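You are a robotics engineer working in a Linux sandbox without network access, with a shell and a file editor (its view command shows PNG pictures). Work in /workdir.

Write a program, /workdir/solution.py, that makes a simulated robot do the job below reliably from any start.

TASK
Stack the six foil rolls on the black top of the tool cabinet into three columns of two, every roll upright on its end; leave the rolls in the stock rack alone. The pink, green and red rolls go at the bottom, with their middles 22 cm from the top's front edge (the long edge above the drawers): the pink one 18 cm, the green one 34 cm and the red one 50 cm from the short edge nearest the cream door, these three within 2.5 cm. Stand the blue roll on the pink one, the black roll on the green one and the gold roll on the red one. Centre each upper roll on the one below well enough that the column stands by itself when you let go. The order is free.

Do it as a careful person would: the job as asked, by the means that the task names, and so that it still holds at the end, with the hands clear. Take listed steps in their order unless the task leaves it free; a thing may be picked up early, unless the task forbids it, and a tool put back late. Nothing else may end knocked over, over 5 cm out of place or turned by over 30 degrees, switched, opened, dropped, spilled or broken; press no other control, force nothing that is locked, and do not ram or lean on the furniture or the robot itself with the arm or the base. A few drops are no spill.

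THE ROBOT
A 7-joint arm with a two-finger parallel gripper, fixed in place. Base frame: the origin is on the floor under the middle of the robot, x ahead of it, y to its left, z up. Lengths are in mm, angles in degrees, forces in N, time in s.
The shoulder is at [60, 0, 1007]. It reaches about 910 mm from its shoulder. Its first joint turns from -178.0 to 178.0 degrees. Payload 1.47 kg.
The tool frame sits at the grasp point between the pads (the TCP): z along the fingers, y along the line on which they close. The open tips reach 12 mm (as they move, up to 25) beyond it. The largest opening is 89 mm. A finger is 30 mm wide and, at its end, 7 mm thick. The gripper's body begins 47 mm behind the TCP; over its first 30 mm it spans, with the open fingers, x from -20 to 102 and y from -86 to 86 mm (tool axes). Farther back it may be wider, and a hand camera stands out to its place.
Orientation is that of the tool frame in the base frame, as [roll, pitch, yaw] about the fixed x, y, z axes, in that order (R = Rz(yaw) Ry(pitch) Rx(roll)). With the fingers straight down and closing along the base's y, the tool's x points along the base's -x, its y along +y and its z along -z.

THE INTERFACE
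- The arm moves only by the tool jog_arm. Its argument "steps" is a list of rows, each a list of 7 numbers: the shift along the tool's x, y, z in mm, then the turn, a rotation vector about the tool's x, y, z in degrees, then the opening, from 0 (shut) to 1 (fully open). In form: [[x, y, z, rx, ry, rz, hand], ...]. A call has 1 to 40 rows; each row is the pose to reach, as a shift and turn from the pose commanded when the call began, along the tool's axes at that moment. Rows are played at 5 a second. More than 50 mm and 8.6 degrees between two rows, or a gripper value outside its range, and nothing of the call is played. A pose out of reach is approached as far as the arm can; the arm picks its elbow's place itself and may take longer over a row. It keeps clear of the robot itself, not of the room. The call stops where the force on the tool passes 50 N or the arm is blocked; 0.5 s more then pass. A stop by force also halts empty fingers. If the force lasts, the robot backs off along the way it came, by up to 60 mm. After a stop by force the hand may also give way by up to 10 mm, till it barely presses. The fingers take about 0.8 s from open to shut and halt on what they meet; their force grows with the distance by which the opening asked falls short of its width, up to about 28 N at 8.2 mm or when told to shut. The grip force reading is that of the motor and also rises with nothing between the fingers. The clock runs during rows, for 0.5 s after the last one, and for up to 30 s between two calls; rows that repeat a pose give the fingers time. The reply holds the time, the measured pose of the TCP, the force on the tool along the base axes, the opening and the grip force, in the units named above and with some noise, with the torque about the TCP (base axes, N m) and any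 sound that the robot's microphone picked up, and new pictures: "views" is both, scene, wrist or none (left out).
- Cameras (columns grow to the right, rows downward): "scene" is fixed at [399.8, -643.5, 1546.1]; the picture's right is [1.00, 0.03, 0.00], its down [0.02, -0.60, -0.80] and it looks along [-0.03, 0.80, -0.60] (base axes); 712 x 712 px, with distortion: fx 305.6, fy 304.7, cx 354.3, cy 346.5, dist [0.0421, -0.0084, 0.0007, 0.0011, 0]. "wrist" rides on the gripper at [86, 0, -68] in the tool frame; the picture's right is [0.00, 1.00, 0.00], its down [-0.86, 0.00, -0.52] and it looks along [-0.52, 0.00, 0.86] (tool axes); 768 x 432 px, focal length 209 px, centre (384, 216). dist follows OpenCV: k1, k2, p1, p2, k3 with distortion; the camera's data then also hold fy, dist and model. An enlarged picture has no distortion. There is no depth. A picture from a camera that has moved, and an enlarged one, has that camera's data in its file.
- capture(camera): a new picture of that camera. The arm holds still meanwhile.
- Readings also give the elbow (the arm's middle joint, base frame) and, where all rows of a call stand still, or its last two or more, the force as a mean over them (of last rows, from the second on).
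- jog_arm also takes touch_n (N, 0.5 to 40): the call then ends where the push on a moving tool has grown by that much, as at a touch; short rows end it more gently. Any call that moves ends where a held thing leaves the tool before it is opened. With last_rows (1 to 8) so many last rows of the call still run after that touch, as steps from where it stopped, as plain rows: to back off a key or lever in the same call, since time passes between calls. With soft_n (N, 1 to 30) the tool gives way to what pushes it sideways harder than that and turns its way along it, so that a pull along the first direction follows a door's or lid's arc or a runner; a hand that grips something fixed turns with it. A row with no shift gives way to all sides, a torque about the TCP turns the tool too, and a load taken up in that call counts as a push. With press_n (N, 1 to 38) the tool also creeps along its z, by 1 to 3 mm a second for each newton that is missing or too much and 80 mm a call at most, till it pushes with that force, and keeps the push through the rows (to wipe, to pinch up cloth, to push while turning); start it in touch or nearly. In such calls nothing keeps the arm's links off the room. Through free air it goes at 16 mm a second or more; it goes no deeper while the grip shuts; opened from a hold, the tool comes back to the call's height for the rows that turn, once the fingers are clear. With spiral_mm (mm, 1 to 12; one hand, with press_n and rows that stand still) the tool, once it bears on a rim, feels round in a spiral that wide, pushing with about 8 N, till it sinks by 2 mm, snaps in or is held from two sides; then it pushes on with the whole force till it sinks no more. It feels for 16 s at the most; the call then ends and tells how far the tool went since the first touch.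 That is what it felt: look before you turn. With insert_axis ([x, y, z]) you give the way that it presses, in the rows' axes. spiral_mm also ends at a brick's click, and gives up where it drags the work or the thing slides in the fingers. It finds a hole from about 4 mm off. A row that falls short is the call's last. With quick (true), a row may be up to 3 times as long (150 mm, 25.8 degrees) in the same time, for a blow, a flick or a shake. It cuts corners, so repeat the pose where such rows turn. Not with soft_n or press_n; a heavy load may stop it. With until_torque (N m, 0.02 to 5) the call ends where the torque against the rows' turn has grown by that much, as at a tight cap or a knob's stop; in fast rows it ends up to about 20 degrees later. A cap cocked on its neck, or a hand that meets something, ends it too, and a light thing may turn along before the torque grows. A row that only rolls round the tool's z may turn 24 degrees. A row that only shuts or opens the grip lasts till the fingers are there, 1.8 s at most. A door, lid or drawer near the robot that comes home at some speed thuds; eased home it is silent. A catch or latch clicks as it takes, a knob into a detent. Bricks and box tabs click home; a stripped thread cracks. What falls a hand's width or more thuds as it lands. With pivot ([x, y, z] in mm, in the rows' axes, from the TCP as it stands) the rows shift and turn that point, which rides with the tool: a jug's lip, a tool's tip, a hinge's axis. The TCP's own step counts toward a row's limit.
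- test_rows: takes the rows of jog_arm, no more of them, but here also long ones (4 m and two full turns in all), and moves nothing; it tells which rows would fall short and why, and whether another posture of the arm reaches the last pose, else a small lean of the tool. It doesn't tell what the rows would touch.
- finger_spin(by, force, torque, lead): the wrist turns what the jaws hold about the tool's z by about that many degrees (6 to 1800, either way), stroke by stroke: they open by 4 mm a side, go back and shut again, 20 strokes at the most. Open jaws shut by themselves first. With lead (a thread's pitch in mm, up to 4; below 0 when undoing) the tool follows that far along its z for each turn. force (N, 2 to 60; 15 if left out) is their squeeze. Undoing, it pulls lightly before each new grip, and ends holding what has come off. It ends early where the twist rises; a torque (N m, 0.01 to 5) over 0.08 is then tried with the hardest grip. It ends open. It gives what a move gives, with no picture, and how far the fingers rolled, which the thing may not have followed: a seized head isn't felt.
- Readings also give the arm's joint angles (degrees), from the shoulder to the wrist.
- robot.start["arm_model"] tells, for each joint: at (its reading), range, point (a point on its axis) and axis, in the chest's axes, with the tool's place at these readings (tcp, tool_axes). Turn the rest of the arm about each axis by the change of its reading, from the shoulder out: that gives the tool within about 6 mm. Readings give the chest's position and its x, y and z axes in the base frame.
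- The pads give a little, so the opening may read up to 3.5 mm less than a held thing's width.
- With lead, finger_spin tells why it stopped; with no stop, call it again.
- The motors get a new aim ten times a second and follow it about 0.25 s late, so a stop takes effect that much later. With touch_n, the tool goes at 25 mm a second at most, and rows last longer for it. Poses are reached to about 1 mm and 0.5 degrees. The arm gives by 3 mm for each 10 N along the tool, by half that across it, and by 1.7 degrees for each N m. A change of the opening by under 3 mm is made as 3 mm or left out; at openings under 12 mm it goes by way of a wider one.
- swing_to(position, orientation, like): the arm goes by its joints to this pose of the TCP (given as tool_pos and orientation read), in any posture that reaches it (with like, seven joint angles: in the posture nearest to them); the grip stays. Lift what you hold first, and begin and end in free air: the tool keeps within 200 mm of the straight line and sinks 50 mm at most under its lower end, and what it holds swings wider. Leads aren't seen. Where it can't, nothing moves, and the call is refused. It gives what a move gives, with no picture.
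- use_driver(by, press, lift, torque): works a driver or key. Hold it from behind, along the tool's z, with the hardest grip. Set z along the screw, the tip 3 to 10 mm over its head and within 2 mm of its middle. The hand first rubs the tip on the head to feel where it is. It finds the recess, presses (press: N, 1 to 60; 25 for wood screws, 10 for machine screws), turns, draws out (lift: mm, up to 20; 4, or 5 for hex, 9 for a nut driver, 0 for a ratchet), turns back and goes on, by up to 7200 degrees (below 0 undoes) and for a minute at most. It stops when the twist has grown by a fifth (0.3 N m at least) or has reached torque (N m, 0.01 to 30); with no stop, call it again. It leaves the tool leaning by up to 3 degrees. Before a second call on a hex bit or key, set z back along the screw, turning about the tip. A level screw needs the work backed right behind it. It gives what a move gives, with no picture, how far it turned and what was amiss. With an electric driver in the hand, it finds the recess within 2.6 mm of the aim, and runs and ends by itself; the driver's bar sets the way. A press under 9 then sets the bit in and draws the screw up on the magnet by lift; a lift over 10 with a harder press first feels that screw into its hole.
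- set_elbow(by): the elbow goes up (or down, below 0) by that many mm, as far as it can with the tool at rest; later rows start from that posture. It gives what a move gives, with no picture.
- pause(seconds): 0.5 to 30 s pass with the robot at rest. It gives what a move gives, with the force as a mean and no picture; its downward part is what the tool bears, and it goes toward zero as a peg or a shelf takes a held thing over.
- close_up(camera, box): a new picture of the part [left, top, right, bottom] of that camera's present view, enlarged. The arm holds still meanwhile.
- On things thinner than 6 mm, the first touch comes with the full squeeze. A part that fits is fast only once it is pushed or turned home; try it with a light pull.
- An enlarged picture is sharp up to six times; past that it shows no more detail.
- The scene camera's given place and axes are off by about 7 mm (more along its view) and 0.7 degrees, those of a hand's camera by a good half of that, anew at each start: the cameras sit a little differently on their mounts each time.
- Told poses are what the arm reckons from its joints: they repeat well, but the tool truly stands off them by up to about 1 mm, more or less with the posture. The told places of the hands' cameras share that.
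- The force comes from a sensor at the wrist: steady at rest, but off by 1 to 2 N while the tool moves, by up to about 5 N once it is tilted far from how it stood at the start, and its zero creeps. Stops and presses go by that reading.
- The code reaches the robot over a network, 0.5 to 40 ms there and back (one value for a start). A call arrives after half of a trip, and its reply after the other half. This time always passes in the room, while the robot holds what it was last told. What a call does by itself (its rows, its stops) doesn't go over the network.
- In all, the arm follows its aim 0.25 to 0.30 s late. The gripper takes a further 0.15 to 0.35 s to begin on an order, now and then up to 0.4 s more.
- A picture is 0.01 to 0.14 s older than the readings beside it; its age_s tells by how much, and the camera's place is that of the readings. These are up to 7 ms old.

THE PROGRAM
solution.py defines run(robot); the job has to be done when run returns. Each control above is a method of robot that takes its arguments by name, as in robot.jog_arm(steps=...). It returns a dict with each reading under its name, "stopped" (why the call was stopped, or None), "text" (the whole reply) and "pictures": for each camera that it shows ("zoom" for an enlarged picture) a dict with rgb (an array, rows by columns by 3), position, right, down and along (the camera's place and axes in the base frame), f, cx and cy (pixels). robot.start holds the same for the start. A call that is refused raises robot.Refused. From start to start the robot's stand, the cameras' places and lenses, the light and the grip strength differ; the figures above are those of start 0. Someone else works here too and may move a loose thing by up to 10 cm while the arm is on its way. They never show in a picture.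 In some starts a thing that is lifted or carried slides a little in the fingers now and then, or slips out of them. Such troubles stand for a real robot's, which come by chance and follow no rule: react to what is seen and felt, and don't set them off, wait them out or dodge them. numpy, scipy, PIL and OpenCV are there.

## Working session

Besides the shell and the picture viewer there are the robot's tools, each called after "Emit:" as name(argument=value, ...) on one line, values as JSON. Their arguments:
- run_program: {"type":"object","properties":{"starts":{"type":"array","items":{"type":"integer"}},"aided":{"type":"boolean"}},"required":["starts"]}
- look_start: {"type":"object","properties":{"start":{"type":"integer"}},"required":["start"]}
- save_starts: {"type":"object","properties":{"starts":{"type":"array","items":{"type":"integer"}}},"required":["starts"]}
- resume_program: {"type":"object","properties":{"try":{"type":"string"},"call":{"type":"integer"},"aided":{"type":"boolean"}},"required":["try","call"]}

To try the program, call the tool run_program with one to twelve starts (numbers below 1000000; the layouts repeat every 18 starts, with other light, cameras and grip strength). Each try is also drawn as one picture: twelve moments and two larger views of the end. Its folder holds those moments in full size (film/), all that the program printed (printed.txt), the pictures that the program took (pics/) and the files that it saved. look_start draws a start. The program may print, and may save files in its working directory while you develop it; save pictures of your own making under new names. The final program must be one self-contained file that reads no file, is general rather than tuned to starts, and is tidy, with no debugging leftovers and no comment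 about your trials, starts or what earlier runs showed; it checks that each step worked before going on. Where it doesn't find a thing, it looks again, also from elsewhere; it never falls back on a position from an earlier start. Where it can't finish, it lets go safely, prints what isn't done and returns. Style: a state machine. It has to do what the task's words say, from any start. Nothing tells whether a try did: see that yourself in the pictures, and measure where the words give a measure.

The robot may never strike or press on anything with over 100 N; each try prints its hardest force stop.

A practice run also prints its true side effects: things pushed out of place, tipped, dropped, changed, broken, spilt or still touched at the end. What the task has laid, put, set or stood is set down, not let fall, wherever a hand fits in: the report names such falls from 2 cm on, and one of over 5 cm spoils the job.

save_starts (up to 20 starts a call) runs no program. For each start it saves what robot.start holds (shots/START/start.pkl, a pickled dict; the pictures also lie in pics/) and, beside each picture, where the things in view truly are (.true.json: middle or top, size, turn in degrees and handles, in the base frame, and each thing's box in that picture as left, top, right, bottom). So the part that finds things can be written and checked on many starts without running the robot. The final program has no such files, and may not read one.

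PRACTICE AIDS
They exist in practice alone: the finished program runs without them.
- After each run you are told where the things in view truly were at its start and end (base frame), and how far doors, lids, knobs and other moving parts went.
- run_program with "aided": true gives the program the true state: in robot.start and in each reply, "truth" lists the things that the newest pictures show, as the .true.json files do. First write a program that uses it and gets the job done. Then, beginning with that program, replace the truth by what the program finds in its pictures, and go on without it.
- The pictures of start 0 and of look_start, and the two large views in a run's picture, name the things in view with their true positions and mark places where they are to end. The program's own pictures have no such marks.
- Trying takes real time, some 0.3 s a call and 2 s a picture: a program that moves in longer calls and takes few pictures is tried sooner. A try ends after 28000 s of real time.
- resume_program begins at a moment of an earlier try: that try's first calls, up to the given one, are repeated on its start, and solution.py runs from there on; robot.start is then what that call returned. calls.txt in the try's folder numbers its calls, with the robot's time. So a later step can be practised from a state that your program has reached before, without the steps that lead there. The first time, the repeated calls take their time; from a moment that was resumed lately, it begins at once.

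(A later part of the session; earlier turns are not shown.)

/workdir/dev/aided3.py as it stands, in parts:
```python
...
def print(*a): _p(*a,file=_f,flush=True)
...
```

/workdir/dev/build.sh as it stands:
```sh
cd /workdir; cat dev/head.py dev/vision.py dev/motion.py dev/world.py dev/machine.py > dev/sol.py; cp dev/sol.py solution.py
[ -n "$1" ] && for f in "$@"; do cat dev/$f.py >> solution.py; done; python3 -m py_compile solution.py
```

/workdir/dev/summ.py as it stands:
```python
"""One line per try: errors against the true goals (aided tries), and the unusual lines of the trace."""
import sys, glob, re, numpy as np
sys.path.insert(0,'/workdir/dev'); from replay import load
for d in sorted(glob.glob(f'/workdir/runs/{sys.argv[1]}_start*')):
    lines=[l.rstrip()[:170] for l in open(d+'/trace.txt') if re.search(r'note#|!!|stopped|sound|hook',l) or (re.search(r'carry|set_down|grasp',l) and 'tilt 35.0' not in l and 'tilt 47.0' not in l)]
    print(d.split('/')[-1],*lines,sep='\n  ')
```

Emit:
run_program(starts=[140,141,142,143,144,145,146,147,148,149], aided=true)

```text
start 140: the program ran to its end; ended at 248 s after 187 calls; force stops 0; side effects: none; picture: runs/014_start140/film.png
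truly, at the start (base frame, mm): pink foil roll middle [608.0, 71.0, 1022.0], turned 45.0 degrees; tool cabinet top top [543.0, 331.0, 960.0], turned -45.0 degrees; blue foil roll middle [721.0, 113.0, 1022.0], turned 45.0 degrees; green foil roll middle [488.0, 177.0, 1022.0], turned 45.0 degrees; black foil roll middle [389.0, 276.0, 1022.0], turned 45.0 degrees; red foil roll middle [283.0, 396.0, 1022.0], turned 45.0 degrees; gold foil roll middle [325.0, 509.0, 1022.0], turned 45.0 degrees
truly, at the end (base frame, mm): pink foil roll middle [655.0, 211.0, 1022.0], turned 67.0 degrees; blue foil roll middle [655.0, 211.0, 1147.0], turned 14.0 degrees; green foil roll middle [541.0, 325.0, 1022.0], turned 56.0 degrees; black foil roll middle [541.0, 325.0, 1147.0], turned 40.0 degrees; red foil roll middle [428.0, 438.0, 1022.0], turned 34.0 degrees; gold foil roll middle [429.0, 438.0, 1147.0], turned 42.0 degrees
truly, parts that move: top tool cabinet drawer slides from 0 (shut) to 375 (open) mm: 0 at the start, 0 to 0 on the way, 0 at the end
Done: the three columns stand, and the hand is clear.

start 141: the program ran to its end; ended at 248 s after 184 calls; force stops 0; side effects: none; picture: runs/014_start141/film.png
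truly, at the start (base frame, mm): pink foil roll middle [537.0, 212.0, 1022.0], turned 45.0 degrees; tool cabinet top top [472.0, 472.0, 960.0], turned -45.0 degrees; blue foil roll middle [651.0, 254.0, 1022.0], turned 45.0 degrees; green foil roll middle [417.0, 318.0, 1022.0], turned 45.0 degrees; black foil roll middle [318.0, 417.0, 1022.0], turned 45.0 degrees; red foil roll middle [212.0, 537.0, 1022.0], turned 45.0 degrees; gold foil roll middle [255.0, 650.0, 1022.0], turned 45.0 degrees
truly, at the end (base frame, mm): pink foil roll middle [582.0, 353.0, 1022.0], turned 55.0 degrees; blue foil roll middle [584.0, 354.0, 1147.0], turned 36.0 degrees; green foil roll middle [470.0, 467.0, 1022.0], turned 82.0 degrees; black foil roll middle [469.0, 465.0, 1147.0], turned 34.0 degrees; red foil roll middle [357.0, 581.0, 1022.0], turned 34.0 degrees; gold foil roll middle [357.0, 583.0, 1147.0], turned 55.0 degrees
truly, parts that move: top tool cabinet drawer slides from 0 (shut) to 375 (open) mm: 0 at the start, 0 to 0 on the way, 0 at the end
Done: the three columns stand, and the hand is clear.

start 142: the program ran to its end; ended at 253 s after 187 calls; force stops 0; side effects: none; picture: runs/014_start142/film.png
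truly, at the start (base frame, mm): pink foil roll middle [608.0, 71.0, 1022.0], turned 45.0 degrees; tool cabinet top top [543.0, 331.0, 960.0], turned -45.0 degrees; blue foil roll middle [721.0, 113.0, 1022.0], turned 45.0 degrees; green foil roll middle [488.0, 177.0, 1022.0], turned 45.0 degrees; black foil roll middle [389.0, 276.0, 1022.0], turned 45.0 degrees; red foil roll middle [283.0, 396.0, 1022.0], turned 45.0 degrees; gold foil roll middle [325.0, 509.0, 1022.0], turned 45.0 degrees
truly, at the end (base frame, mm): pink foil roll middle [654.0, 210.0, 1022.0], turned 60.0 degrees; tool cabinet top top [543.0, 331.0, 960.0], turned -45.0 degrees; blue foil roll middle [654.0, 211.0, 1147.0], turned 14.0 degrees; green foil roll middle [540.0, 324.0, 1022.0], turned 54.0 degrees; black foil roll middle [541.0, 325.0, 1147.0], turned 40.0 degrees; red foil roll middle [427.0, 437.0, 1022.0], turned 35.0 degrees; gold foil roll middle [427.0, 437.0, 1147.0], turned 42.0 degrees
truly, parts that move: top tool cabinet drawer slides from 0 (shut) to 375 (open) mm: 0 at the start, 0 to 0 on the way, 0 at the end; second tool cabinet drawer slides from 0 (shut) to 375 (open) mm: 0 at the start, 0 to 0 on the way, 0 at the end; third tool cabinet drawer slides from 0 (shut) to 375 (open) mm: 0 at the start, 0 to 0 on the way, 0 at the end
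Done: the three columns stand, and the hand is clear.

start 143: the program ran to its end; ended at 284 s after 206 calls; force stops 0; side effects: none; picture: runs/014_start143/film.png
truly, at the start (base frame, mm): pink foil roll middle [608.0, 71.0, 1022.0], turned 45.0 degrees; tool cabinet top top [543.0, 331.0, 960.0], turned -45.0 degrees; blue foil roll middle [721.0, 113.0, 1022.0], turned 45.0 degrees; green foil roll middle [488.0, 177.0, 1022.0], turned 45.0 degrees; black foil roll middle [389.0, 276.0, 1022.0], turned 45.0 degrees; red foil roll middle [283.0, 396.0, 1022.0], turned 45.0 degrees; gold foil roll middle [325.0, 509.0, 1022.0], turned 45.0 degrees
truly, at the end (base frame, mm): pink foil roll middle [655.0, 211.0, 1022.0], turned 58.0 degrees; tool cabinet top top [543.0, 331.0, 960.0], turned -45.0 degrees; blue foil roll middle [655.0, 211.0, 1147.0], turned 25.0 degrees; green foil roll middle [542.0, 324.0, 1022.0], turned 56.0 degrees; black foil roll middle [543.0, 325.0, 1147.0], turned 39.0 degrees; red foil roll middle [428.0, 437.0, 1022.0], turned 34.0 degrees; gold foil roll middle [429.0, 438.0, 1147.0], turned 133.0 degrees
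truly, parts that move: top tool cabinet drawer slides from 0 (shut) to 375 (open) mm: 0 at the start, 0 to 0 on the way, 0 at the end; second tool cabinet drawer slides from 0 (shut) to 375 (open) mm: 0 at the start, 0 to 0 on the way, 0 at the end; third tool cabinet drawer slides from 0 (shut) to 375 (open) mm: 0 at the start, 0 to 0 on the way, 0 at the end
Done: the three columns stand, and the hand is clear.

start 144: the program ran to its end; ended at 279 s after 211 calls; force stops 0; side effects: none; picture: runs/014_start144/film.png
truly, at the start (base frame, mm): pink foil roll middle [502.0, 247.0, 1022.0], turned 45.0 degrees; tool cabinet top top [437.0, 508.0, 960.0], turned -45.0 degrees; blue foil roll middle [615.0, 290.0, 1022.0], turned 45.0 degrees; green foil roll middle [382.0, 353.0, 1022.0], turned 45.0 degrees; black foil roll middle [283.0, 452.0, 1022.0], turned 45.0 degrees; red foil roll middle [177.0, 573.0, 1022.0], turned 45.0 degrees; gold foil roll middle [219.0, 686.0, 1022.0], turned 45.0 degrees
truly, at the end (base frame, mm): pink foil roll middle [547.0, 390.0, 1022.0], turned 54.0 degrees; blue foil roll middle [548.0, 392.0, 1147.0], turned 36.0 degrees; green foil roll middle [434.0, 503.0, 1022.0], turned 51.0 degrees; black foil roll middle [435.0, 504.0, 1147.0], turned 35.0 degrees; red foil roll middle [320.0, 616.0, 1022.0], turned 33.0 degrees; gold foil roll middle [320.0, 617.0, 1147.0], turned 65.0 degrees
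truly, parts that move: top tool cabinet drawer slides from 0 (shut) to 375 (open) mm: 0 at the start, 0 to 0 on the way, 0 at the end
Done: the three columns stand, and the hand is clear.

start 145: the program ran to its end; ended at 244 s after 181 calls; force stops 0; side effects: none; picture: runs/014_start145/film.png
truly, at the start (base frame, mm): pink foil roll middle [502.0, 177.0, 1022.0], turned 45.0 degrees; tool cabinet top top [437.0, 437.0, 960.0], turned -45.0 degrees; blue foil roll middle [615.0, 219.0, 1022.0], turned 45.0 degrees; green foil roll middle [382.0, 283.0, 1022.0], turned 45.0 degrees; black foil roll middle [283.0, 382.0, 1022.0], turned 45.0 degrees; red foil roll middle [177.0, 502.0, 1022.0], turned 45.0 degrees; gold foil roll middle [219.0, 615.0, 1022.0], turned 45.0 degrees; top tool cabinet drawer middle [367.0, 367.0, 872.0], slid to 0.0 (shut 0.0, open 375.0)
truly, at the end (base frame, mm): pink foil roll middle [546.0, 318.0, 1022.0], turned 56.0 degrees; blue foil roll middle [546.0, 319.0, 1147.0], turned 37.0 degrees; green foil roll middle [433.0, 432.0, 1022.0], turned 53.0 degrees; black foil roll middle [433.0, 434.0, 1147.0], turned 34.0 degrees; red foil roll middle [319.0, 545.0, 1022.0], turned 32.0 degrees; gold foil roll middle [319.0, 546.0, 1147.0], turned 64.0 degrees
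truly, parts that move: top tool cabinet drawer slides from 0 (shut) to 375 (open) mm: 0 at the start, 0 to 0 on the way, 0 at the end
Done: the three columns stand, and the hand is clear.

start 146: the program ran to its end; ended at 255 s after 182 calls; force stops 0; side effects: none; picture: runs/014_start146/film.png
truly, at the start (base frame, mm): pink foil roll middle [537.0, 212.0, 1022.0], turned 45.0 degrees; tool cabinet top top [472.0, 472.0, 960.0], turned -45.0 degrees; blue foil roll middle [651.0, 254.0, 1022.0], turned 45.0 degrees; green foil roll middle [417.0, 318.0, 1022.0], turned 45.0 degrees; black foil roll middle [318.0, 417.0, 1022.0], turned 45.0 degrees; red foil roll middle [212.0, 537.0, 1022.0], turned 45.0 degrees; gold foil roll middle [255.0, 650.0, 1022.0], turned 45.0 degrees
truly, at the end (base frame, mm): pink foil roll middle [583.0, 355.0, 1022.0], turned 55.0 degrees; blue foil roll middle [583.0, 356.0, 1147.0], turned 44.0 degrees; green foil roll middle [469.0, 469.0, 1022.0], turned 52.0 degrees; black foil roll middle [469.0, 470.0, 1147.0], turned 35.0 degrees; red foil roll middle [356.0, 582.0, 1022.0], turned 36.0 degrees; gold foil roll middle [356.0, 583.0, 1147.0], turned 52.0 degrees
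truly, parts that move: top tool cabinet drawer slides from 0 (shut) to 375 (open) mm: 0 at the start, 0 to 0 on the way, 0 at the end; second tool cabinet drawer slides from 0 (shut) to 375 (open) mm: 0 at the start, 0 to 0 on the way, 0 at the end; third tool cabinet drawer slides from 0 (shut) to 375 (open) mm: 0 at the start, 0 to 0 on the way, 0 at the end
Done: the three columns stand, and the hand is clear.

start 147: the program ran to its end; ended at 254 s after 184 calls; force stops 0; side effects: none; picture: runs/014_start147/film.png
truly, at the start (base frame, mm): pink foil roll middle [608.0, 71.0, 1022.0], turned 45.0 degrees; tool cabinet top top [543.0, 331.0, 960.0], turned -45.0 degrees; blue foil roll middle [721.0, 113.0, 1022.0], turned 45.0 degrees; green foil roll middle [488.0, 177.0, 1022.0], turned 45.0 degrees; black foil roll middle [389.0, 276.0, 1022.0], turned 45.0 degrees; red foil roll middle [283.0, 396.0, 1022.0], turned 45.0 degrees; gold foil roll middle [325.0, 509.0, 1022.0], turned 45.0 degrees; top tool cabinet drawer middle [473.0, 261.0, 872.0], slid to 0.0 (shut 0.0, open 375.0)
truly, at the end (base frame, mm): pink foil roll middle [653.0, 212.0, 1022.0], turned 97.0 degrees; blue foil roll middle [654.0, 212.0, 1147.0], turned 24.0 degrees; green foil roll middle [539.0, 325.0, 1022.0], turned 6.0 degrees; black foil roll middle [539.0, 325.0, 1147.0], turned 40.0 degrees; red foil roll middle [426.0, 437.0, 1022.0], turned 35.0 degrees; gold foil roll middle [427.0, 437.0, 1147.0], turned 43.0 degrees
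truly, parts that move: top tool cabinet drawer slides from 0 (shut) to 375 (open) mm: 0 at the start, 0 to 0 on the way, 0 at the end; second tool cabinet drawer slides from 0 (shut) to 375 (open) mm: 0 at the start, 0 to 0 on the way, 0 at the end; third tool cabinet drawer slides from 0 (shut) to 375 (open) mm: 0 at the start, 0 to 0 on the way, 0 at the end
Done: the three columns stand, and the hand is clear.

start 148: the program ran to its end; ended at 282 s after 210 calls; force stops 0; side effects: none; picture: runs/014_start148/film.png
truly, at the start (base frame, mm): pink foil roll middle [502.0, 247.0, 1022.0], turned 45.0 degrees; tool cabinet top top [437.0, 508.0, 960.0], turned -45.0 degrees; blue foil roll middle [615.0, 290.0, 1022.0], turned 45.0 degrees; green foil roll middle [382.0, 354.0, 1022.0], turned 45.0 degrees; black foil roll middle [283.0, 453.0, 1022.0], turned 45.0 degrees; red foil roll middle [177.0, 573.0, 1022.0], turned 45.0 degrees; gold foil roll middle [219.0, 686.0, 1022.0], turned 45.0 degrees
truly, at the end (base frame, mm): pink foil roll middle [547.0, 390.0, 1022.0], turned 54.0 degrees; blue foil roll middle [547.0, 391.0, 1147.0], turned 47.0 degrees; green foil roll middle [433.0, 504.0, 1022.0], turned 51.0 degrees; black foil roll middle [434.0, 504.0, 1147.0], turned 35.0 degrees; red foil roll middle [320.0, 617.0, 1022.0], turned 33.0 degrees; gold foil roll middle [319.0, 618.0, 1147.0], turned 65.0 degrees
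truly, parts that move: top tool cabinet drawer slides from 0 (shut) to 375 (open) mm: 0 at the start, 0 to 0 on the way, 0 at the end
Done: the three columns stand, and the hand is clear.

start 149: the program ran to its end; ended at 273 s after 203 calls; force stops 0; side effects: none; picture: runs/014_start149/film.png
truly, at the start (base frame, mm): pink foil roll middle [502.0, 177.0, 1022.0], turned 45.0 degrees; tool cabinet top top [437.0, 437.0, 960.0], turned -45.0 degrees; blue foil roll middle [615.0, 219.0, 1022.0], turned 45.0 degrees; green foil roll middle [382.0, 283.0, 1022.0], turned 45.0 degrees; black foil roll middle [283.0, 382.0, 1022.0], turned 45.0 degrees; red foil roll middle [177.0, 502.0, 1022.0], turned 45.0 degrees; gold foil roll middle [219.0, 615.0, 1022.0], turned 45.0 degrees; top tool cabinet drawer middle [367.0, 367.0, 872.0], slid to 0.0 (shut 0.0, open 375.0)
truly, at the end (base frame, mm): pink foil roll middle [548.0, 319.0, 1022.0], turned 56.0 degrees; blue foil roll middle [548.0, 319.0, 1147.0], turned 37.0 degrees; green foil roll middle [433.0, 432.0, 1022.0], turned 53.0 degrees; black foil roll middle [433.0, 433.0, 1147.0], turned 34.0 degrees; red foil roll middle [320.0, 545.0, 1022.0], turned 33.0 degrees; gold foil roll middle [320.0, 546.0, 1147.0], turned 54.0 degrees
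truly, parts that move: top tool cabinet drawer slides from 0 (shut) to 375 (open) mm: 0 at the start, 0 to 0 on the way, 0 at the end
Done: the three columns stand, and the hand is clear.
```

```bash
cd /workdir && python3 dev/summ.py 014 | cut -c1-170; python3 dev/events.py 014 | cut -c1-400
```

```text
014_start140
  hook: moved green [488.4 175.8 961.2] -> [519.1 214.7 961.2] intended green gap 86.35445332603337
       note#44 green [ 488.4  175.8 1023.7] -> [ 519.5  215.1 1023.7] true [ 519.  216. 1022.]
014_start141
  hook: moved green [416.3 318.6 962.2] -> [425.  361.  962.2] intended green gap 65.55325843102345
       note#44 green [ 416.3  318.6 1024.7] -> [ 425.5  362.3 1024.7] true [ 426.  361. 1022.]
  #128 carry 170.2 cpu 2.7 [ 471.4  468.3 1213.7] w 49.0 black tilt 31.8 depth 28.2 [ 14.2  -0.6 -24.4] h 0 [ 470.   467.7 1087.2]
  #134 set_down 178.9 cpu 0.9 [ 470.3  467.8 1259.9] w 88.6 black tilt 31.8 depth 27.9 [ 13.8  -0.9 -24.3] h 0 [ 470.   467.7 1087.2]
014_start142
  hook: moved green [488.3 176.2 960.6] -> [496.1 244.1 960.6] intended green gap 55.451706924070876
       note#45 green [ 488.3  176.2 1023.1] -> [ 496.8  243.6 1023.1] true [ 496.  244. 1022.]
  #83 carry 113.2 cpu 1.2 [ 427.3  436.3 1090.8] w 58.7 red tilt 33.1 depth 25.2 [ 13.2   0.4 -21.4] h -0 [427.1 436.4 960.6]
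  #89 set_down 121.6 cpu 0.4 [ 427.2  437.6 1135.3] w 88.4 red tilt 33.1 depth 25.2 [ 13.4   0.3 -21.4] h -0 [427.1 436.4 960.6]
014_start143
  hook: moved gold [325.9 509.9 960.9] -> [379.6 476.5 960.9] intended green gap 67.51385629757615
       note#45 gold [ 325.9  509.9 1023.4] -> [ 380.3  478.2 1023.4] true [ 380.  477. 1022.]
014_start144
  #86 set_down 115.6 cpu 0.4 [ 546.1  390.8 1139.4] w 88.8 pink tilt 33.1 depth 20.1 [ 10.7   0.1 -17. ] h -0 [547.1 390.6 960.4]
  hook: moved pink [547.5 391.9 960.4] -> [554.8 472.8 960.4] intended black gap 58.083850712491724
       note#111 pink [ 547.5  391.9 1022.9] -> [ 555.4  475.4 1022.9] true [ 555.  474. 1022.]
014_start145
  hook: moved green [382.3 283.2 961.2] -> [394.4 371.3 961.2] intended green gap 55.059056166238335
       note#42 green [ 382.3  283.2 1023.7] -> [ 394.5  372.4 1023.7] true [ 394.  372. 1022.]
014_start146
  hook: moved gold [254.7 650.4 961.2] -> [221.  567.6 961.2] intended black gap 78.58703789324352
       note#108 gold [ 254.7  650.4 1023.7] -> [ 220.9  568.6 1023.7] true [ 221.  569. 1022.]
014_start147
  hook: moved green [488.  177.4 960.7] -> [569.4 133.5 960.7] intended green gap 8.649485803314903
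       note#42 green [ 488.   177.4 1023.2] -> [ 571.   133.9 1023.2] true [ 571.  133. 1022.]
014_start148
  hook: moved pink [544.8 390.9 961.2] -> [496.  408.9 961.2] intended gold gap 49.14192376952556
       note#136 pink [ 544.8  390.9 1023.7] -> [ 495.8  409.9 1023.7] true [ 496.  409. 1022.]
014_start149
  #74 grasp 101.2 cpu 0.5 [ 320.6  545.4 1085.3] w 60.8 red tilt 28.0 depth 29.0 [ 12.7   0.1 -26. ] h -0 [335.2 454.4 960.7]
  #78 carry 103.9 cpu 1.6 [ 335.9  455.3 1086.1] w 60.8 red tilt 28.0 depth 29.0 [ 13.    0.  -25.9] h 0 [335.2 454.4 960.7]
  #84 set_down 113.2 cpu 0.5 [ 335.4  455.2 1130.9] w 88.5 red tilt 28.0 depth 29.3 [ 13.2  -0.  -26.2] h -0 [335.2 454.4 960.7]
  hook: moved red [320.8 545.6 960.7] -> [335.2 454.4 960.7] intended pink gap 32.44813960232473
       note#87 red [ 320.8  545.6 1023.2] -> [ 334.8  455.  1023.2] true [ 335.  455. 1022.]
014_start140 F 5 
014_start141 F 4 #122 black slid 4 tilt 2
014_start142 F 4 
014_start143 F 4 
014_start144 F 4 #81 pink slid 3 tilt 1
014_start145 F 4 
014_start146 F 4 
014_start147 F 4 
014_start148 F 6 
014_start149 F 3 
```

```bash
cd /workdir && sh dev/build.sh && cp solution.py dev/final_v1.py && wc -l solution.py && (python3 -m pyflakes solution.py 2>&1 | head); awk 'length>120' solution.py | wc -l; grep -nE 'open\(|pickle|truth|trace|hook' solution.py; python3 - <<'EOF'
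import ast,re
src=open('/workdir/solution.py').read(); t=ast.parse(src)
names=[n.name for n in ast.walk(t) if isinstance(n,(ast.FunctionDef,ast.ClassDef))]+[a.asname or a.name for n in ast.walk(t) if isinstance(n,(ast.Import,ast.ImportFrom)) for a in n.names]+[x.id for n in t.body if isinstance(n,ast.Assign) for x in ast.walk(n.targets[0]) if isinstance(x,ast.Name)]
print('used once:',[n for n in set(names) if len(re.findall(r'\b'+n+r'\b',src))<2])
EOF
grep -n '#' solution.py | cut -c1-150
```

```text
1469 solution.py
python3.13: No module named pyflakes
0
used once: []
20:# The job: lower roll, upper roll, distance from the short edge nearest the door.
26:# The things.
30:RIM_WIDTH = 5.0          # how far the top's rim stands out beyond its dark area
32:# The hand. Tilted outward by TILT it reaches far, and its camera looks straight down.
37:# The way of working.
38:LIFT = 30.0              # room under a carried roll
39:ROOMY, TIGHT = 16.0, 5.0  # the clearance that is sought, and the least that will do
40:CROWDED = 100.0          # rolls closer than this, middle to middle, hinder the hand
43:MAX_LOOKS = 12           # at any one roll that lies on its side
81:# ---------------------------------------------------------------- seeing
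128:    colour: str          # None where glare or shade hides it
129:    point: np.ndarray    # its middle, on the level that was searched
131:    height: float        # its height as judged from the core's apparent size
132:    stretch: float       # 1 where the end is level, more where it leans toward the camera
135:    sure: bool           # whether it is a clean ring of just the core's size
246:        del votes["pink"]    # glare turns red into a bright or a deep pink
480:# ---------------------------------------------------------------- shapes and poses
617:# ---------------------------------------------------------------- moving
731:# ---------------------------------------------------------------- knowing and planning
745:        self.setbacks = 0        # failed steps in a row; each brings another turn of the hand
1050:    bearer: str = None       # the roll that is to bear this one
1051:    path: list = None        # for a lying roll: the poses from the grasp to over the goal
1054:# ---------------------------------------------------------------- the state machine
1084:    # -- states
1322:    # -- steps that the states share
```

Emit:
run_program(starts=[200,201,202,203,204,205,206,207,208,209,210,211])

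```text
start 200: the program ran to its end; ended at 221 s after 162 calls; force stops 0; side effects: none; picture: runs/015_start200/film.png
truly, at the start (base frame, mm): pink foil roll middle [537.0, 212.0, 1022.0], turned 45.0 degrees; tool cabinet top top [472.0, 472.0, 960.0], turned -45.0 degrees; blue foil roll middle [651.0, 254.0, 1022.0], turned 45.0 degrees; green foil roll middle [417.0, 318.0, 1022.0], turned 45.0 degrees; black foil roll middle [318.0, 417.0, 1022.0], turned 45.0 degrees; red foil roll middle [212.0, 537.0, 1022.0], turned 45.0 degrees; gold foil roll middle [255.0, 650.0, 1022.0], turned 45.0 degrees
truly, at the end (base frame, mm): pink foil roll middle [583.0, 354.0, 1022.0], turned 55.0 degrees; blue foil roll middle [583.0, 355.0, 1147.0], turned 36.0 degrees; green foil roll middle [470.0, 468.0, 1022.0], turned 52.0 degrees; black foil roll middle [470.0, 467.0, 1147.0], turned 36.0 degrees; red foil roll middle [356.0, 580.0, 1022.0], turned 34.0 degrees; gold foil roll middle [356.0, 580.0, 1147.0], turned 51.0 degrees
truly, parts that move: top tool cabinet drawer slides from 0 (shut) to 375 (open) mm: 0 at the start, 0 to 0 on the way, 0 at the end
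Done: the three columns stand, and the hand is clear.

start 201: the program ran to its end; ended at 219 s after 161 calls; force stops 0; side effects: none; picture: runs/015_start201/film.png
truly, at the start (base frame, mm): pink foil roll middle [608.0, 71.0, 1022.0], turned 45.0 degrees; tool cabinet top top [543.0, 331.0, 960.0], turned -45.0 degrees; blue foil roll middle [721.0, 113.0, 1022.0], turned 45.0 degrees; green foil roll middle [488.0, 177.0, 1022.0], turned 45.0 degrees; black foil roll middle [389.0, 276.0, 1022.0], turned 45.0 degrees; red foil roll middle [283.0, 396.0, 1022.0], turned 45.0 degrees; gold foil roll middle [325.0, 509.0, 1022.0], turned 45.0 degrees
truly, at the end (base frame, mm): pink foil roll middle [654.0, 211.0, 1022.0], turned 57.0 degrees; blue foil roll middle [655.0, 213.0, 1147.0], turned 29.0 degrees; green foil roll middle [540.0, 324.0, 1022.0], turned 56.0 degrees; black foil roll middle [541.0, 325.0, 1147.0], turned 39.0 degrees; red foil roll middle [427.0, 438.0, 1022.0], turned 35.0 degrees; gold foil roll middle [426.0, 438.0, 1147.0], turned 42.0 degrees
truly, parts that move: top tool cabinet drawer slides from 0 (shut) to 375 (open) mm: 0 at the start, 0 to 0 on the way, 0 at the end
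Done: the three columns stand, and the hand is clear.

start 202: the program ran to its end; ended at 230 s after 165 calls; force stops 0; side effects: none; picture: runs/015_start202/film.png
truly, at the start (base frame, mm): pink foil roll middle [502.0, 247.0, 1022.0], turned 45.0 degrees; tool cabinet top top [437.0, 508.0, 960.0], turned -45.0 degrees; blue foil roll middle [615.0, 290.0, 1022.0], turned 45.0 degrees; green foil roll middle [382.0, 353.0, 1022.0], turned 45.0 degrees; black foil roll middle [283.0, 452.0, 1022.0], turned 45.0 degrees; red foil roll middle [177.0, 573.0, 1022.0], turned 45.0 degrees; gold foil roll middle [219.0, 686.0, 1022.0], turned 45.0 degrees
truly, at the end (base frame, mm): pink foil roll middle [547.0, 389.0, 1022.0], turned 54.0 degrees; blue foil roll middle [547.0, 390.0, 1147.0], turned 46.0 degrees; green foil roll middle [434.0, 503.0, 1022.0], turned 51.0 degrees; black foil roll middle [434.0, 503.0, 1147.0], turned 35.0 degrees; red foil roll middle [321.0, 616.0, 1022.0], turned 34.0 degrees; gold foil roll middle [321.0, 618.0, 1147.0], turned 65.0 degrees
truly, parts that move: top tool cabinet drawer slides from 0 (shut) to 375 (open) mm: 0 at the start, 0 to 0 on the way, 0 at the end
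Done: the three columns stand, and the hand is clear.

start 203: the program ran to its end; ended at 222 s after 157 calls; force stops 0; side effects: none; picture: runs/015_start203/film.png
truly, at the start (base frame, mm): pink foil roll middle [502.0, 177.0, 1022.0], turned 45.0 degrees; tool cabinet top top [437.0, 437.0, 960.0], turned -45.0 degrees; blue foil roll middle [615.0, 219.0, 1022.0], turned 45.0 degrees; green foil roll middle [382.0, 283.0, 1022.0], turned 45.0 degrees; black foil roll middle [283.0, 382.0, 1022.0], turned 45.0 degrees; red foil roll middle [177.0, 502.0, 1022.0], turned 45.0 degrees; gold foil roll middle [219.0, 615.0, 1022.0], turned 45.0 degrees
truly, at the end (base frame, mm): pink foil roll middle [548.0, 319.0, 1022.0], turned 51.0 degrees; blue foil roll middle [549.0, 320.0, 1147.0], turned 37.0 degrees; green foil roll middle [434.0, 433.0, 1022.0], turned 52.0 degrees; black foil roll middle [434.0, 433.0, 1147.0], turned 35.0 degrees; red foil roll middle [320.0, 545.0, 1022.0], turned 32.0 degrees; gold foil roll middle [320.0, 547.0, 1147.0], turned 54.0 degrees
truly, parts that move: top tool cabinet drawer slides from 0 (shut) to 375 (open) mm: 0 at the start, 0 to 0 on the way, 0 at the end; second tool cabinet drawer slides from 0 (shut) to 375 (open) mm: 0 at the start, 0 to 0 on the way, 0 at the end; third tool cabinet drawer slides from 0 (shut) to 375 (open) mm: 0 at the start, 0 to 0 on the way, 0 at the end
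Done: the three columns stand, and the hand is clear.

start 204: the program ran to its end; ended at 226 s after 163 calls; force stops 0; side effects: none; picture: runs/015_start204/film.png
truly, at the start (base frame, mm): pink foil roll middle [537.0, 212.0, 1022.0], turned 45.0 degrees; tool cabinet top top [472.0, 472.0, 960.0], turned -45.0 degrees; blue foil roll middle [651.0, 254.0, 1022.0], turned 45.0 degrees; green foil roll middle [417.0, 318.0, 1022.0], turned 45.0 degrees; black foil roll middle [318.0, 417.0, 1022.0], turned 45.0 degrees; red foil roll middle [212.0, 537.0, 1022.0], turned 45.0 degrees; gold foil roll middle [255.0, 650.0, 1022.0], turned 45.0 degrees
truly, at the end (base frame, mm): pink foil roll middle [583.0, 355.0, 1022.0], turned 56.0 degrees; tool cabinet top top [472.0, 472.0, 960.0], turned -45.0 degrees; blue foil roll middle [583.0, 355.0, 1147.0], turned 36.0 degrees; green foil roll middle [470.0, 468.0, 1022.0], turned 52.0 degrees; black foil roll middle [470.0, 467.0, 1147.0], turned 36.0 degrees; red foil roll middle [357.0, 582.0, 1022.0], turned 38.0 degrees; gold foil roll middle [357.0, 582.0, 1147.0], turned 55.0 degrees
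truly, parts that move: top tool cabinet drawer slides from 0 (shut) to 375 (open) mm: 0 at the start, 0 to 0 on the way, 0 at the end; second tool cabinet drawer slides from 0 (shut) to 375 (open) mm: 0 at the start, 0 to 0 on the way, 0 at the end; third tool cabinet drawer slides from 0 (shut) to 375 (open) mm: 0 at the start, 0 to 0 on the way, 0 at the end
Done: the three columns stand, and the hand is clear.

start 205: the program ran to its end; ended at 220 s after 158 calls; force stops 0; side effects: none; picture: runs/015_start205/film.png
truly, at the start (base frame, mm): pink foil roll middle [608.0, 71.0, 1022.0], turned 45.0 degrees; tool cabinet top top [543.0, 331.0, 960.0], turned -45.0 degrees; blue foil roll middle [721.0, 113.0, 1022.0], turned 45.0 degrees; green foil roll middle [488.0, 177.0, 1022.0], turned 45.0 degrees; black foil roll middle [389.0, 276.0, 1022.0], turned 45.0 degrees; red foil roll middle [283.0, 396.0, 1022.0], turned 45.0 degrees; gold foil roll middle [325.0, 509.0, 1022.0], turned 45.0 degrees
truly, at the end (base frame, mm): pink foil roll middle [656.0, 211.0, 1022.0], turned 58.0 degrees; blue foil roll middle [656.0, 213.0, 1147.0], turned 25.0 degrees; green foil roll middle [542.0, 325.0, 1022.0], turned 56.0 degrees; black foil roll middle [542.0, 326.0, 1147.0], turned 39.0 degrees; red foil roll middle [429.0, 437.0, 1022.0], turned 34.0 degrees; gold foil roll middle [430.0, 438.0, 1147.0], turned 42.0 degrees
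truly, parts that move: top tool cabinet drawer slides from 0 (shut) to 375 (open) mm: 0 at the start, 0 to 0 on the way, 0 at the end
Done: the three columns stand, and the hand is clear.

start 206: the program ran to its end; ended at 225 s after 163 calls; force stops 0; side effects: none; picture: runs/015_start206/film.png
truly, at the start (base frame, mm): pink foil roll middle [502.0, 247.0, 1022.0], turned 45.0 degrees; tool cabinet top top [437.0, 508.0, 960.0], turned -45.0 degrees; blue foil roll middle [615.0, 290.0, 1022.0], turned 45.0 degrees; green foil roll middle [382.0, 353.0, 1022.0], turned 45.0 degrees; black foil roll middle [283.0, 452.0, 1022.0], turned 45.0 degrees; red foil roll middle [177.0, 573.0, 1022.0], turned 45.0 degrees; gold foil roll middle [219.0, 686.0, 1022.0], turned 45.0 degrees
truly, at the end (base frame, mm): pink foil roll middle [547.0, 389.0, 1022.0], turned 54.0 degrees; blue foil roll middle [548.0, 389.0, 1147.0], turned 36.0 degrees; green foil roll middle [434.0, 501.0, 1022.0], turned 51.0 degrees; black foil roll middle [433.0, 502.0, 1147.0], turned 35.0 degrees; red foil roll middle [321.0, 614.0, 1022.0], turned 34.0 degrees; gold foil roll middle [321.0, 615.0, 1147.0], turned 16.0 degrees
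truly, parts that move: top tool cabinet drawer slides from 0 (shut) to 375 (open) mm: 0 at the start, 0 to 0 on the way, 0 at the end
Done: the three columns stand, and the hand is clear.

start 207: the program ran to its end; ended at 215 s after 157 calls; force stops 0; side effects: none; picture: runs/015_start207/film.png
truly, at the start (base frame, mm): pink foil roll middle [502.0, 177.0, 1022.0], turned 45.0 degrees; tool cabinet top top [437.0, 437.0, 960.0], turned -45.0 degrees; blue foil roll middle [615.0, 219.0, 1022.0], turned 45.0 degrees; green foil roll middle [382.0, 283.0, 1022.0], turned 45.0 degrees; black foil roll middle [283.0, 382.0, 1022.0], turned 45.0 degrees; red foil roll middle [177.0, 502.0, 1022.0], turned 45.0 degrees; gold foil roll middle [219.0, 615.0, 1022.0], turned 45.0 degrees
truly, at the end (base frame, mm): pink foil roll middle [547.0, 320.0, 1022.0], turned 57.0 degrees; blue foil roll middle [547.0, 321.0, 1147.0], turned 39.0 degrees; green foil roll middle [433.0, 433.0, 1022.0], turned 53.0 degrees; black foil roll middle [432.0, 433.0, 1147.0], turned 35.0 degrees; red foil roll middle [321.0, 547.0, 1022.0], turned 28.0 degrees; gold foil roll middle [321.0, 548.0, 1147.0], turned 52.0 degrees
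truly, parts that move: top tool cabinet drawer slides from 0 (shut) to 375 (open) mm: 0 at the start, 0 to 0 on the way, 0 at the end
Done: the three columns stand, and the hand is clear.

start 208: the program ran to its end; ended at 223 s after 163 calls; force stops 0; side effects: none; picture: runs/015_start208/film.png
truly, at the start (base frame, mm): pink foil roll middle [537.0, 212.0, 1022.0], turned 45.0 degrees; tool cabinet top top [472.0, 472.0, 960.0], turned -45.0 degrees; blue foil roll middle [651.0, 254.0, 1022.0], turned 45.0 degrees; green foil roll middle [417.0, 318.0, 1022.0], turned 45.0 degrees; black foil roll middle [318.0, 417.0, 1022.0], turned 45.0 degrees; red foil roll middle [212.0, 537.0, 1022.0], turned 45.0 degrees; gold foil roll middle [255.0, 650.0, 1022.0], turned 45.0 degrees
truly, at the end (base frame, mm): pink foil roll middle [583.0, 355.0, 1022.0], turned 55.0 degrees; tool cabinet top top [472.0, 472.0, 960.0], turned -45.0 degrees; blue foil roll middle [584.0, 356.0, 1147.0], turned 35.0 degrees; green foil roll middle [470.0, 468.0, 1022.0], turned 52.0 degrees; black foil roll middle [470.0, 468.0, 1147.0], turned 35.0 degrees; red foil roll middle [356.0, 580.0, 1022.0], turned 34.0 degrees; gold foil roll middle [356.0, 580.0, 1147.0], turned 54.0 degrees
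truly, parts that move: top tool cabinet drawer slides from 0 (shut) to 375 (open) mm: 0 at the start, 0 to 0 on the way, 0 at the end; second tool cabinet drawer slides from 0 (shut) to 375 (open) mm: 0 at the start, 0 to 0 on the way, 0 at the end; third tool cabinet drawer slides from 0 (shut) to 375 (open) mm: 0 at the start, 0 to 0 on the way, 0 at the end
Done: the three columns stand, and the hand is clear.

start 209: the program ran to its end; ended at 220 s after 164 calls; force stops 0; side effects: none; picture: runs/015_start209/film.png
truly, at the start (base frame, mm): pink foil roll middle [608.0, 71.0, 1022.0], turned 45.0 degrees; tool cabinet top top [543.0, 331.0, 960.0], turned -45.0 degrees; blue foil roll middle [721.0, 113.0, 1022.0], turned 45.0 degrees; green foil roll middle [488.0, 177.0, 1022.0], turned 45.0 degrees; black foil roll middle [389.0, 276.0, 1022.0], turned 45.0 degrees; red foil roll middle [283.0, 396.0, 1022.0], turned 45.0 degrees; gold foil roll middle [325.0, 509.0, 1022.0], turned 45.0 degrees
truly, at the end (base frame, mm): pink foil roll middle [651.0, 213.0, 1022.0], turned 58.0 degrees; blue foil roll middle [651.0, 214.0, 1147.0], turned 27.0 degrees; green foil roll middle [538.0, 326.0, 1022.0], turned 53.0 degrees; black foil roll middle [537.0, 326.0, 1147.0], turned 39.0 degrees; red foil roll middle [425.0, 439.0, 1022.0], turned 34.0 degrees; gold foil roll middle [425.0, 440.0, 1147.0], turned 43.0 degrees
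truly, parts that move: top tool cabinet drawer slides from 0 (shut) to 375 (open) mm: 0 at the start, 0 to 0 on the way, 0 at the end; second tool cabinet drawer slides from 0 (shut) to 375 (open) mm: 0 at the start, 0 to 0 on the way, 0 at the end; third tool cabinet drawer slides from 0 (shut) to 375 (open) mm: 0 at the start, 0 to 0 on the way, 0 at the end
Done: the three columns stand, and the hand is clear.

start 210: the program ran to its end; ended at 213 s after 159 calls; force stops 0; side effects: none; picture: runs/015_start210/film.png
truly, at the start (base frame, mm): pink foil roll middle [502.0, 177.0, 1022.0], turned 45.0 degrees; tool cabinet top top [437.0, 437.0, 960.0], turned -45.0 degrees; blue foil roll middle [615.0, 219.0, 1022.0], turned 45.0 degrees; green foil roll middle [382.0, 283.0, 1022.0], turned 45.0 degrees; black foil roll middle [283.0, 382.0, 1022.0], turned 45.0 degrees; red foil roll middle [177.0, 502.0, 1022.0], turned 45.0 degrees; gold foil roll middle [219.0, 615.0, 1022.0], turned 45.0 degrees
truly, at the end (base frame, mm): pink foil roll middle [547.0, 317.0, 1022.0], turned 55.0 degrees; blue foil roll middle [548.0, 317.0, 1147.0], turned 37.0 degrees; green foil roll middle [434.0, 430.0, 1022.0], turned 53.0 degrees; black foil roll middle [434.0, 431.0, 1147.0], turned 34.0 degrees; red foil roll middle [321.0, 544.0, 1022.0], turned 33.0 degrees; gold foil roll middle [322.0, 544.0, 1147.0], turned 53.0 degrees
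truly, parts that move: top tool cabinet drawer slides from 0 (shut) to 375 (open) mm: 0 at the start, 0 to 0 on the way, 0 at the end
Done: the three columns stand, and the hand is clear.

start 211: the program ran to its end; ended at 215 s after 158 calls; force stops 0; side effects: none; picture: runs/015_start211/film.png
truly, at the start (base frame, mm): pink foil roll middle [537.0, 212.0, 1022.0], turned 45.0 degrees; tool cabinet top top [472.0, 472.0, 960.0], turned -45.0 degrees; blue foil roll middle [651.0, 255.0, 1022.0], turned 45.0 degrees; green foil roll middle [417.0, 318.0, 1022.0], turned 45.0 degrees; black foil roll middle [318.0, 417.0, 1022.0], turned 45.0 degrees; red foil roll middle [212.0, 537.0, 1022.0], turned 45.0 degrees; gold foil roll middle [255.0, 651.0, 1022.0], turned 45.0 degrees
truly, at the end (base frame, mm): pink foil roll middle [584.0, 352.0, 1022.0], turned 54.0 degrees; blue foil roll middle [586.0, 352.0, 1147.0], turned 36.0 degrees; green foil roll middle [471.0, 465.0, 1022.0], turned 52.0 degrees; black foil roll middle [473.0, 466.0, 1147.0], turned 35.0 degrees; red foil roll middle [358.0, 578.0, 1022.0], turned 34.0 degrees; gold foil roll middle [358.0, 579.0, 1147.0], turned 54.0 degrees
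truly, parts that move: top tool cabinet drawer slides from 0 (shut) to 375 (open) mm: 0 at the start, 0 to 0 on the way, 0 at the end; second tool cabinet drawer slides from 0 (shut) to 375 (open) mm: 0 at the start, 0 to 0 on the way, 0 at the end; third tool cabinet drawer slides from 0 (shut) to 375 (open) mm: 0 at the start, 0 to 0 on the way, 0 at the end
Done: the three columns stand, and the hand is clear.
```

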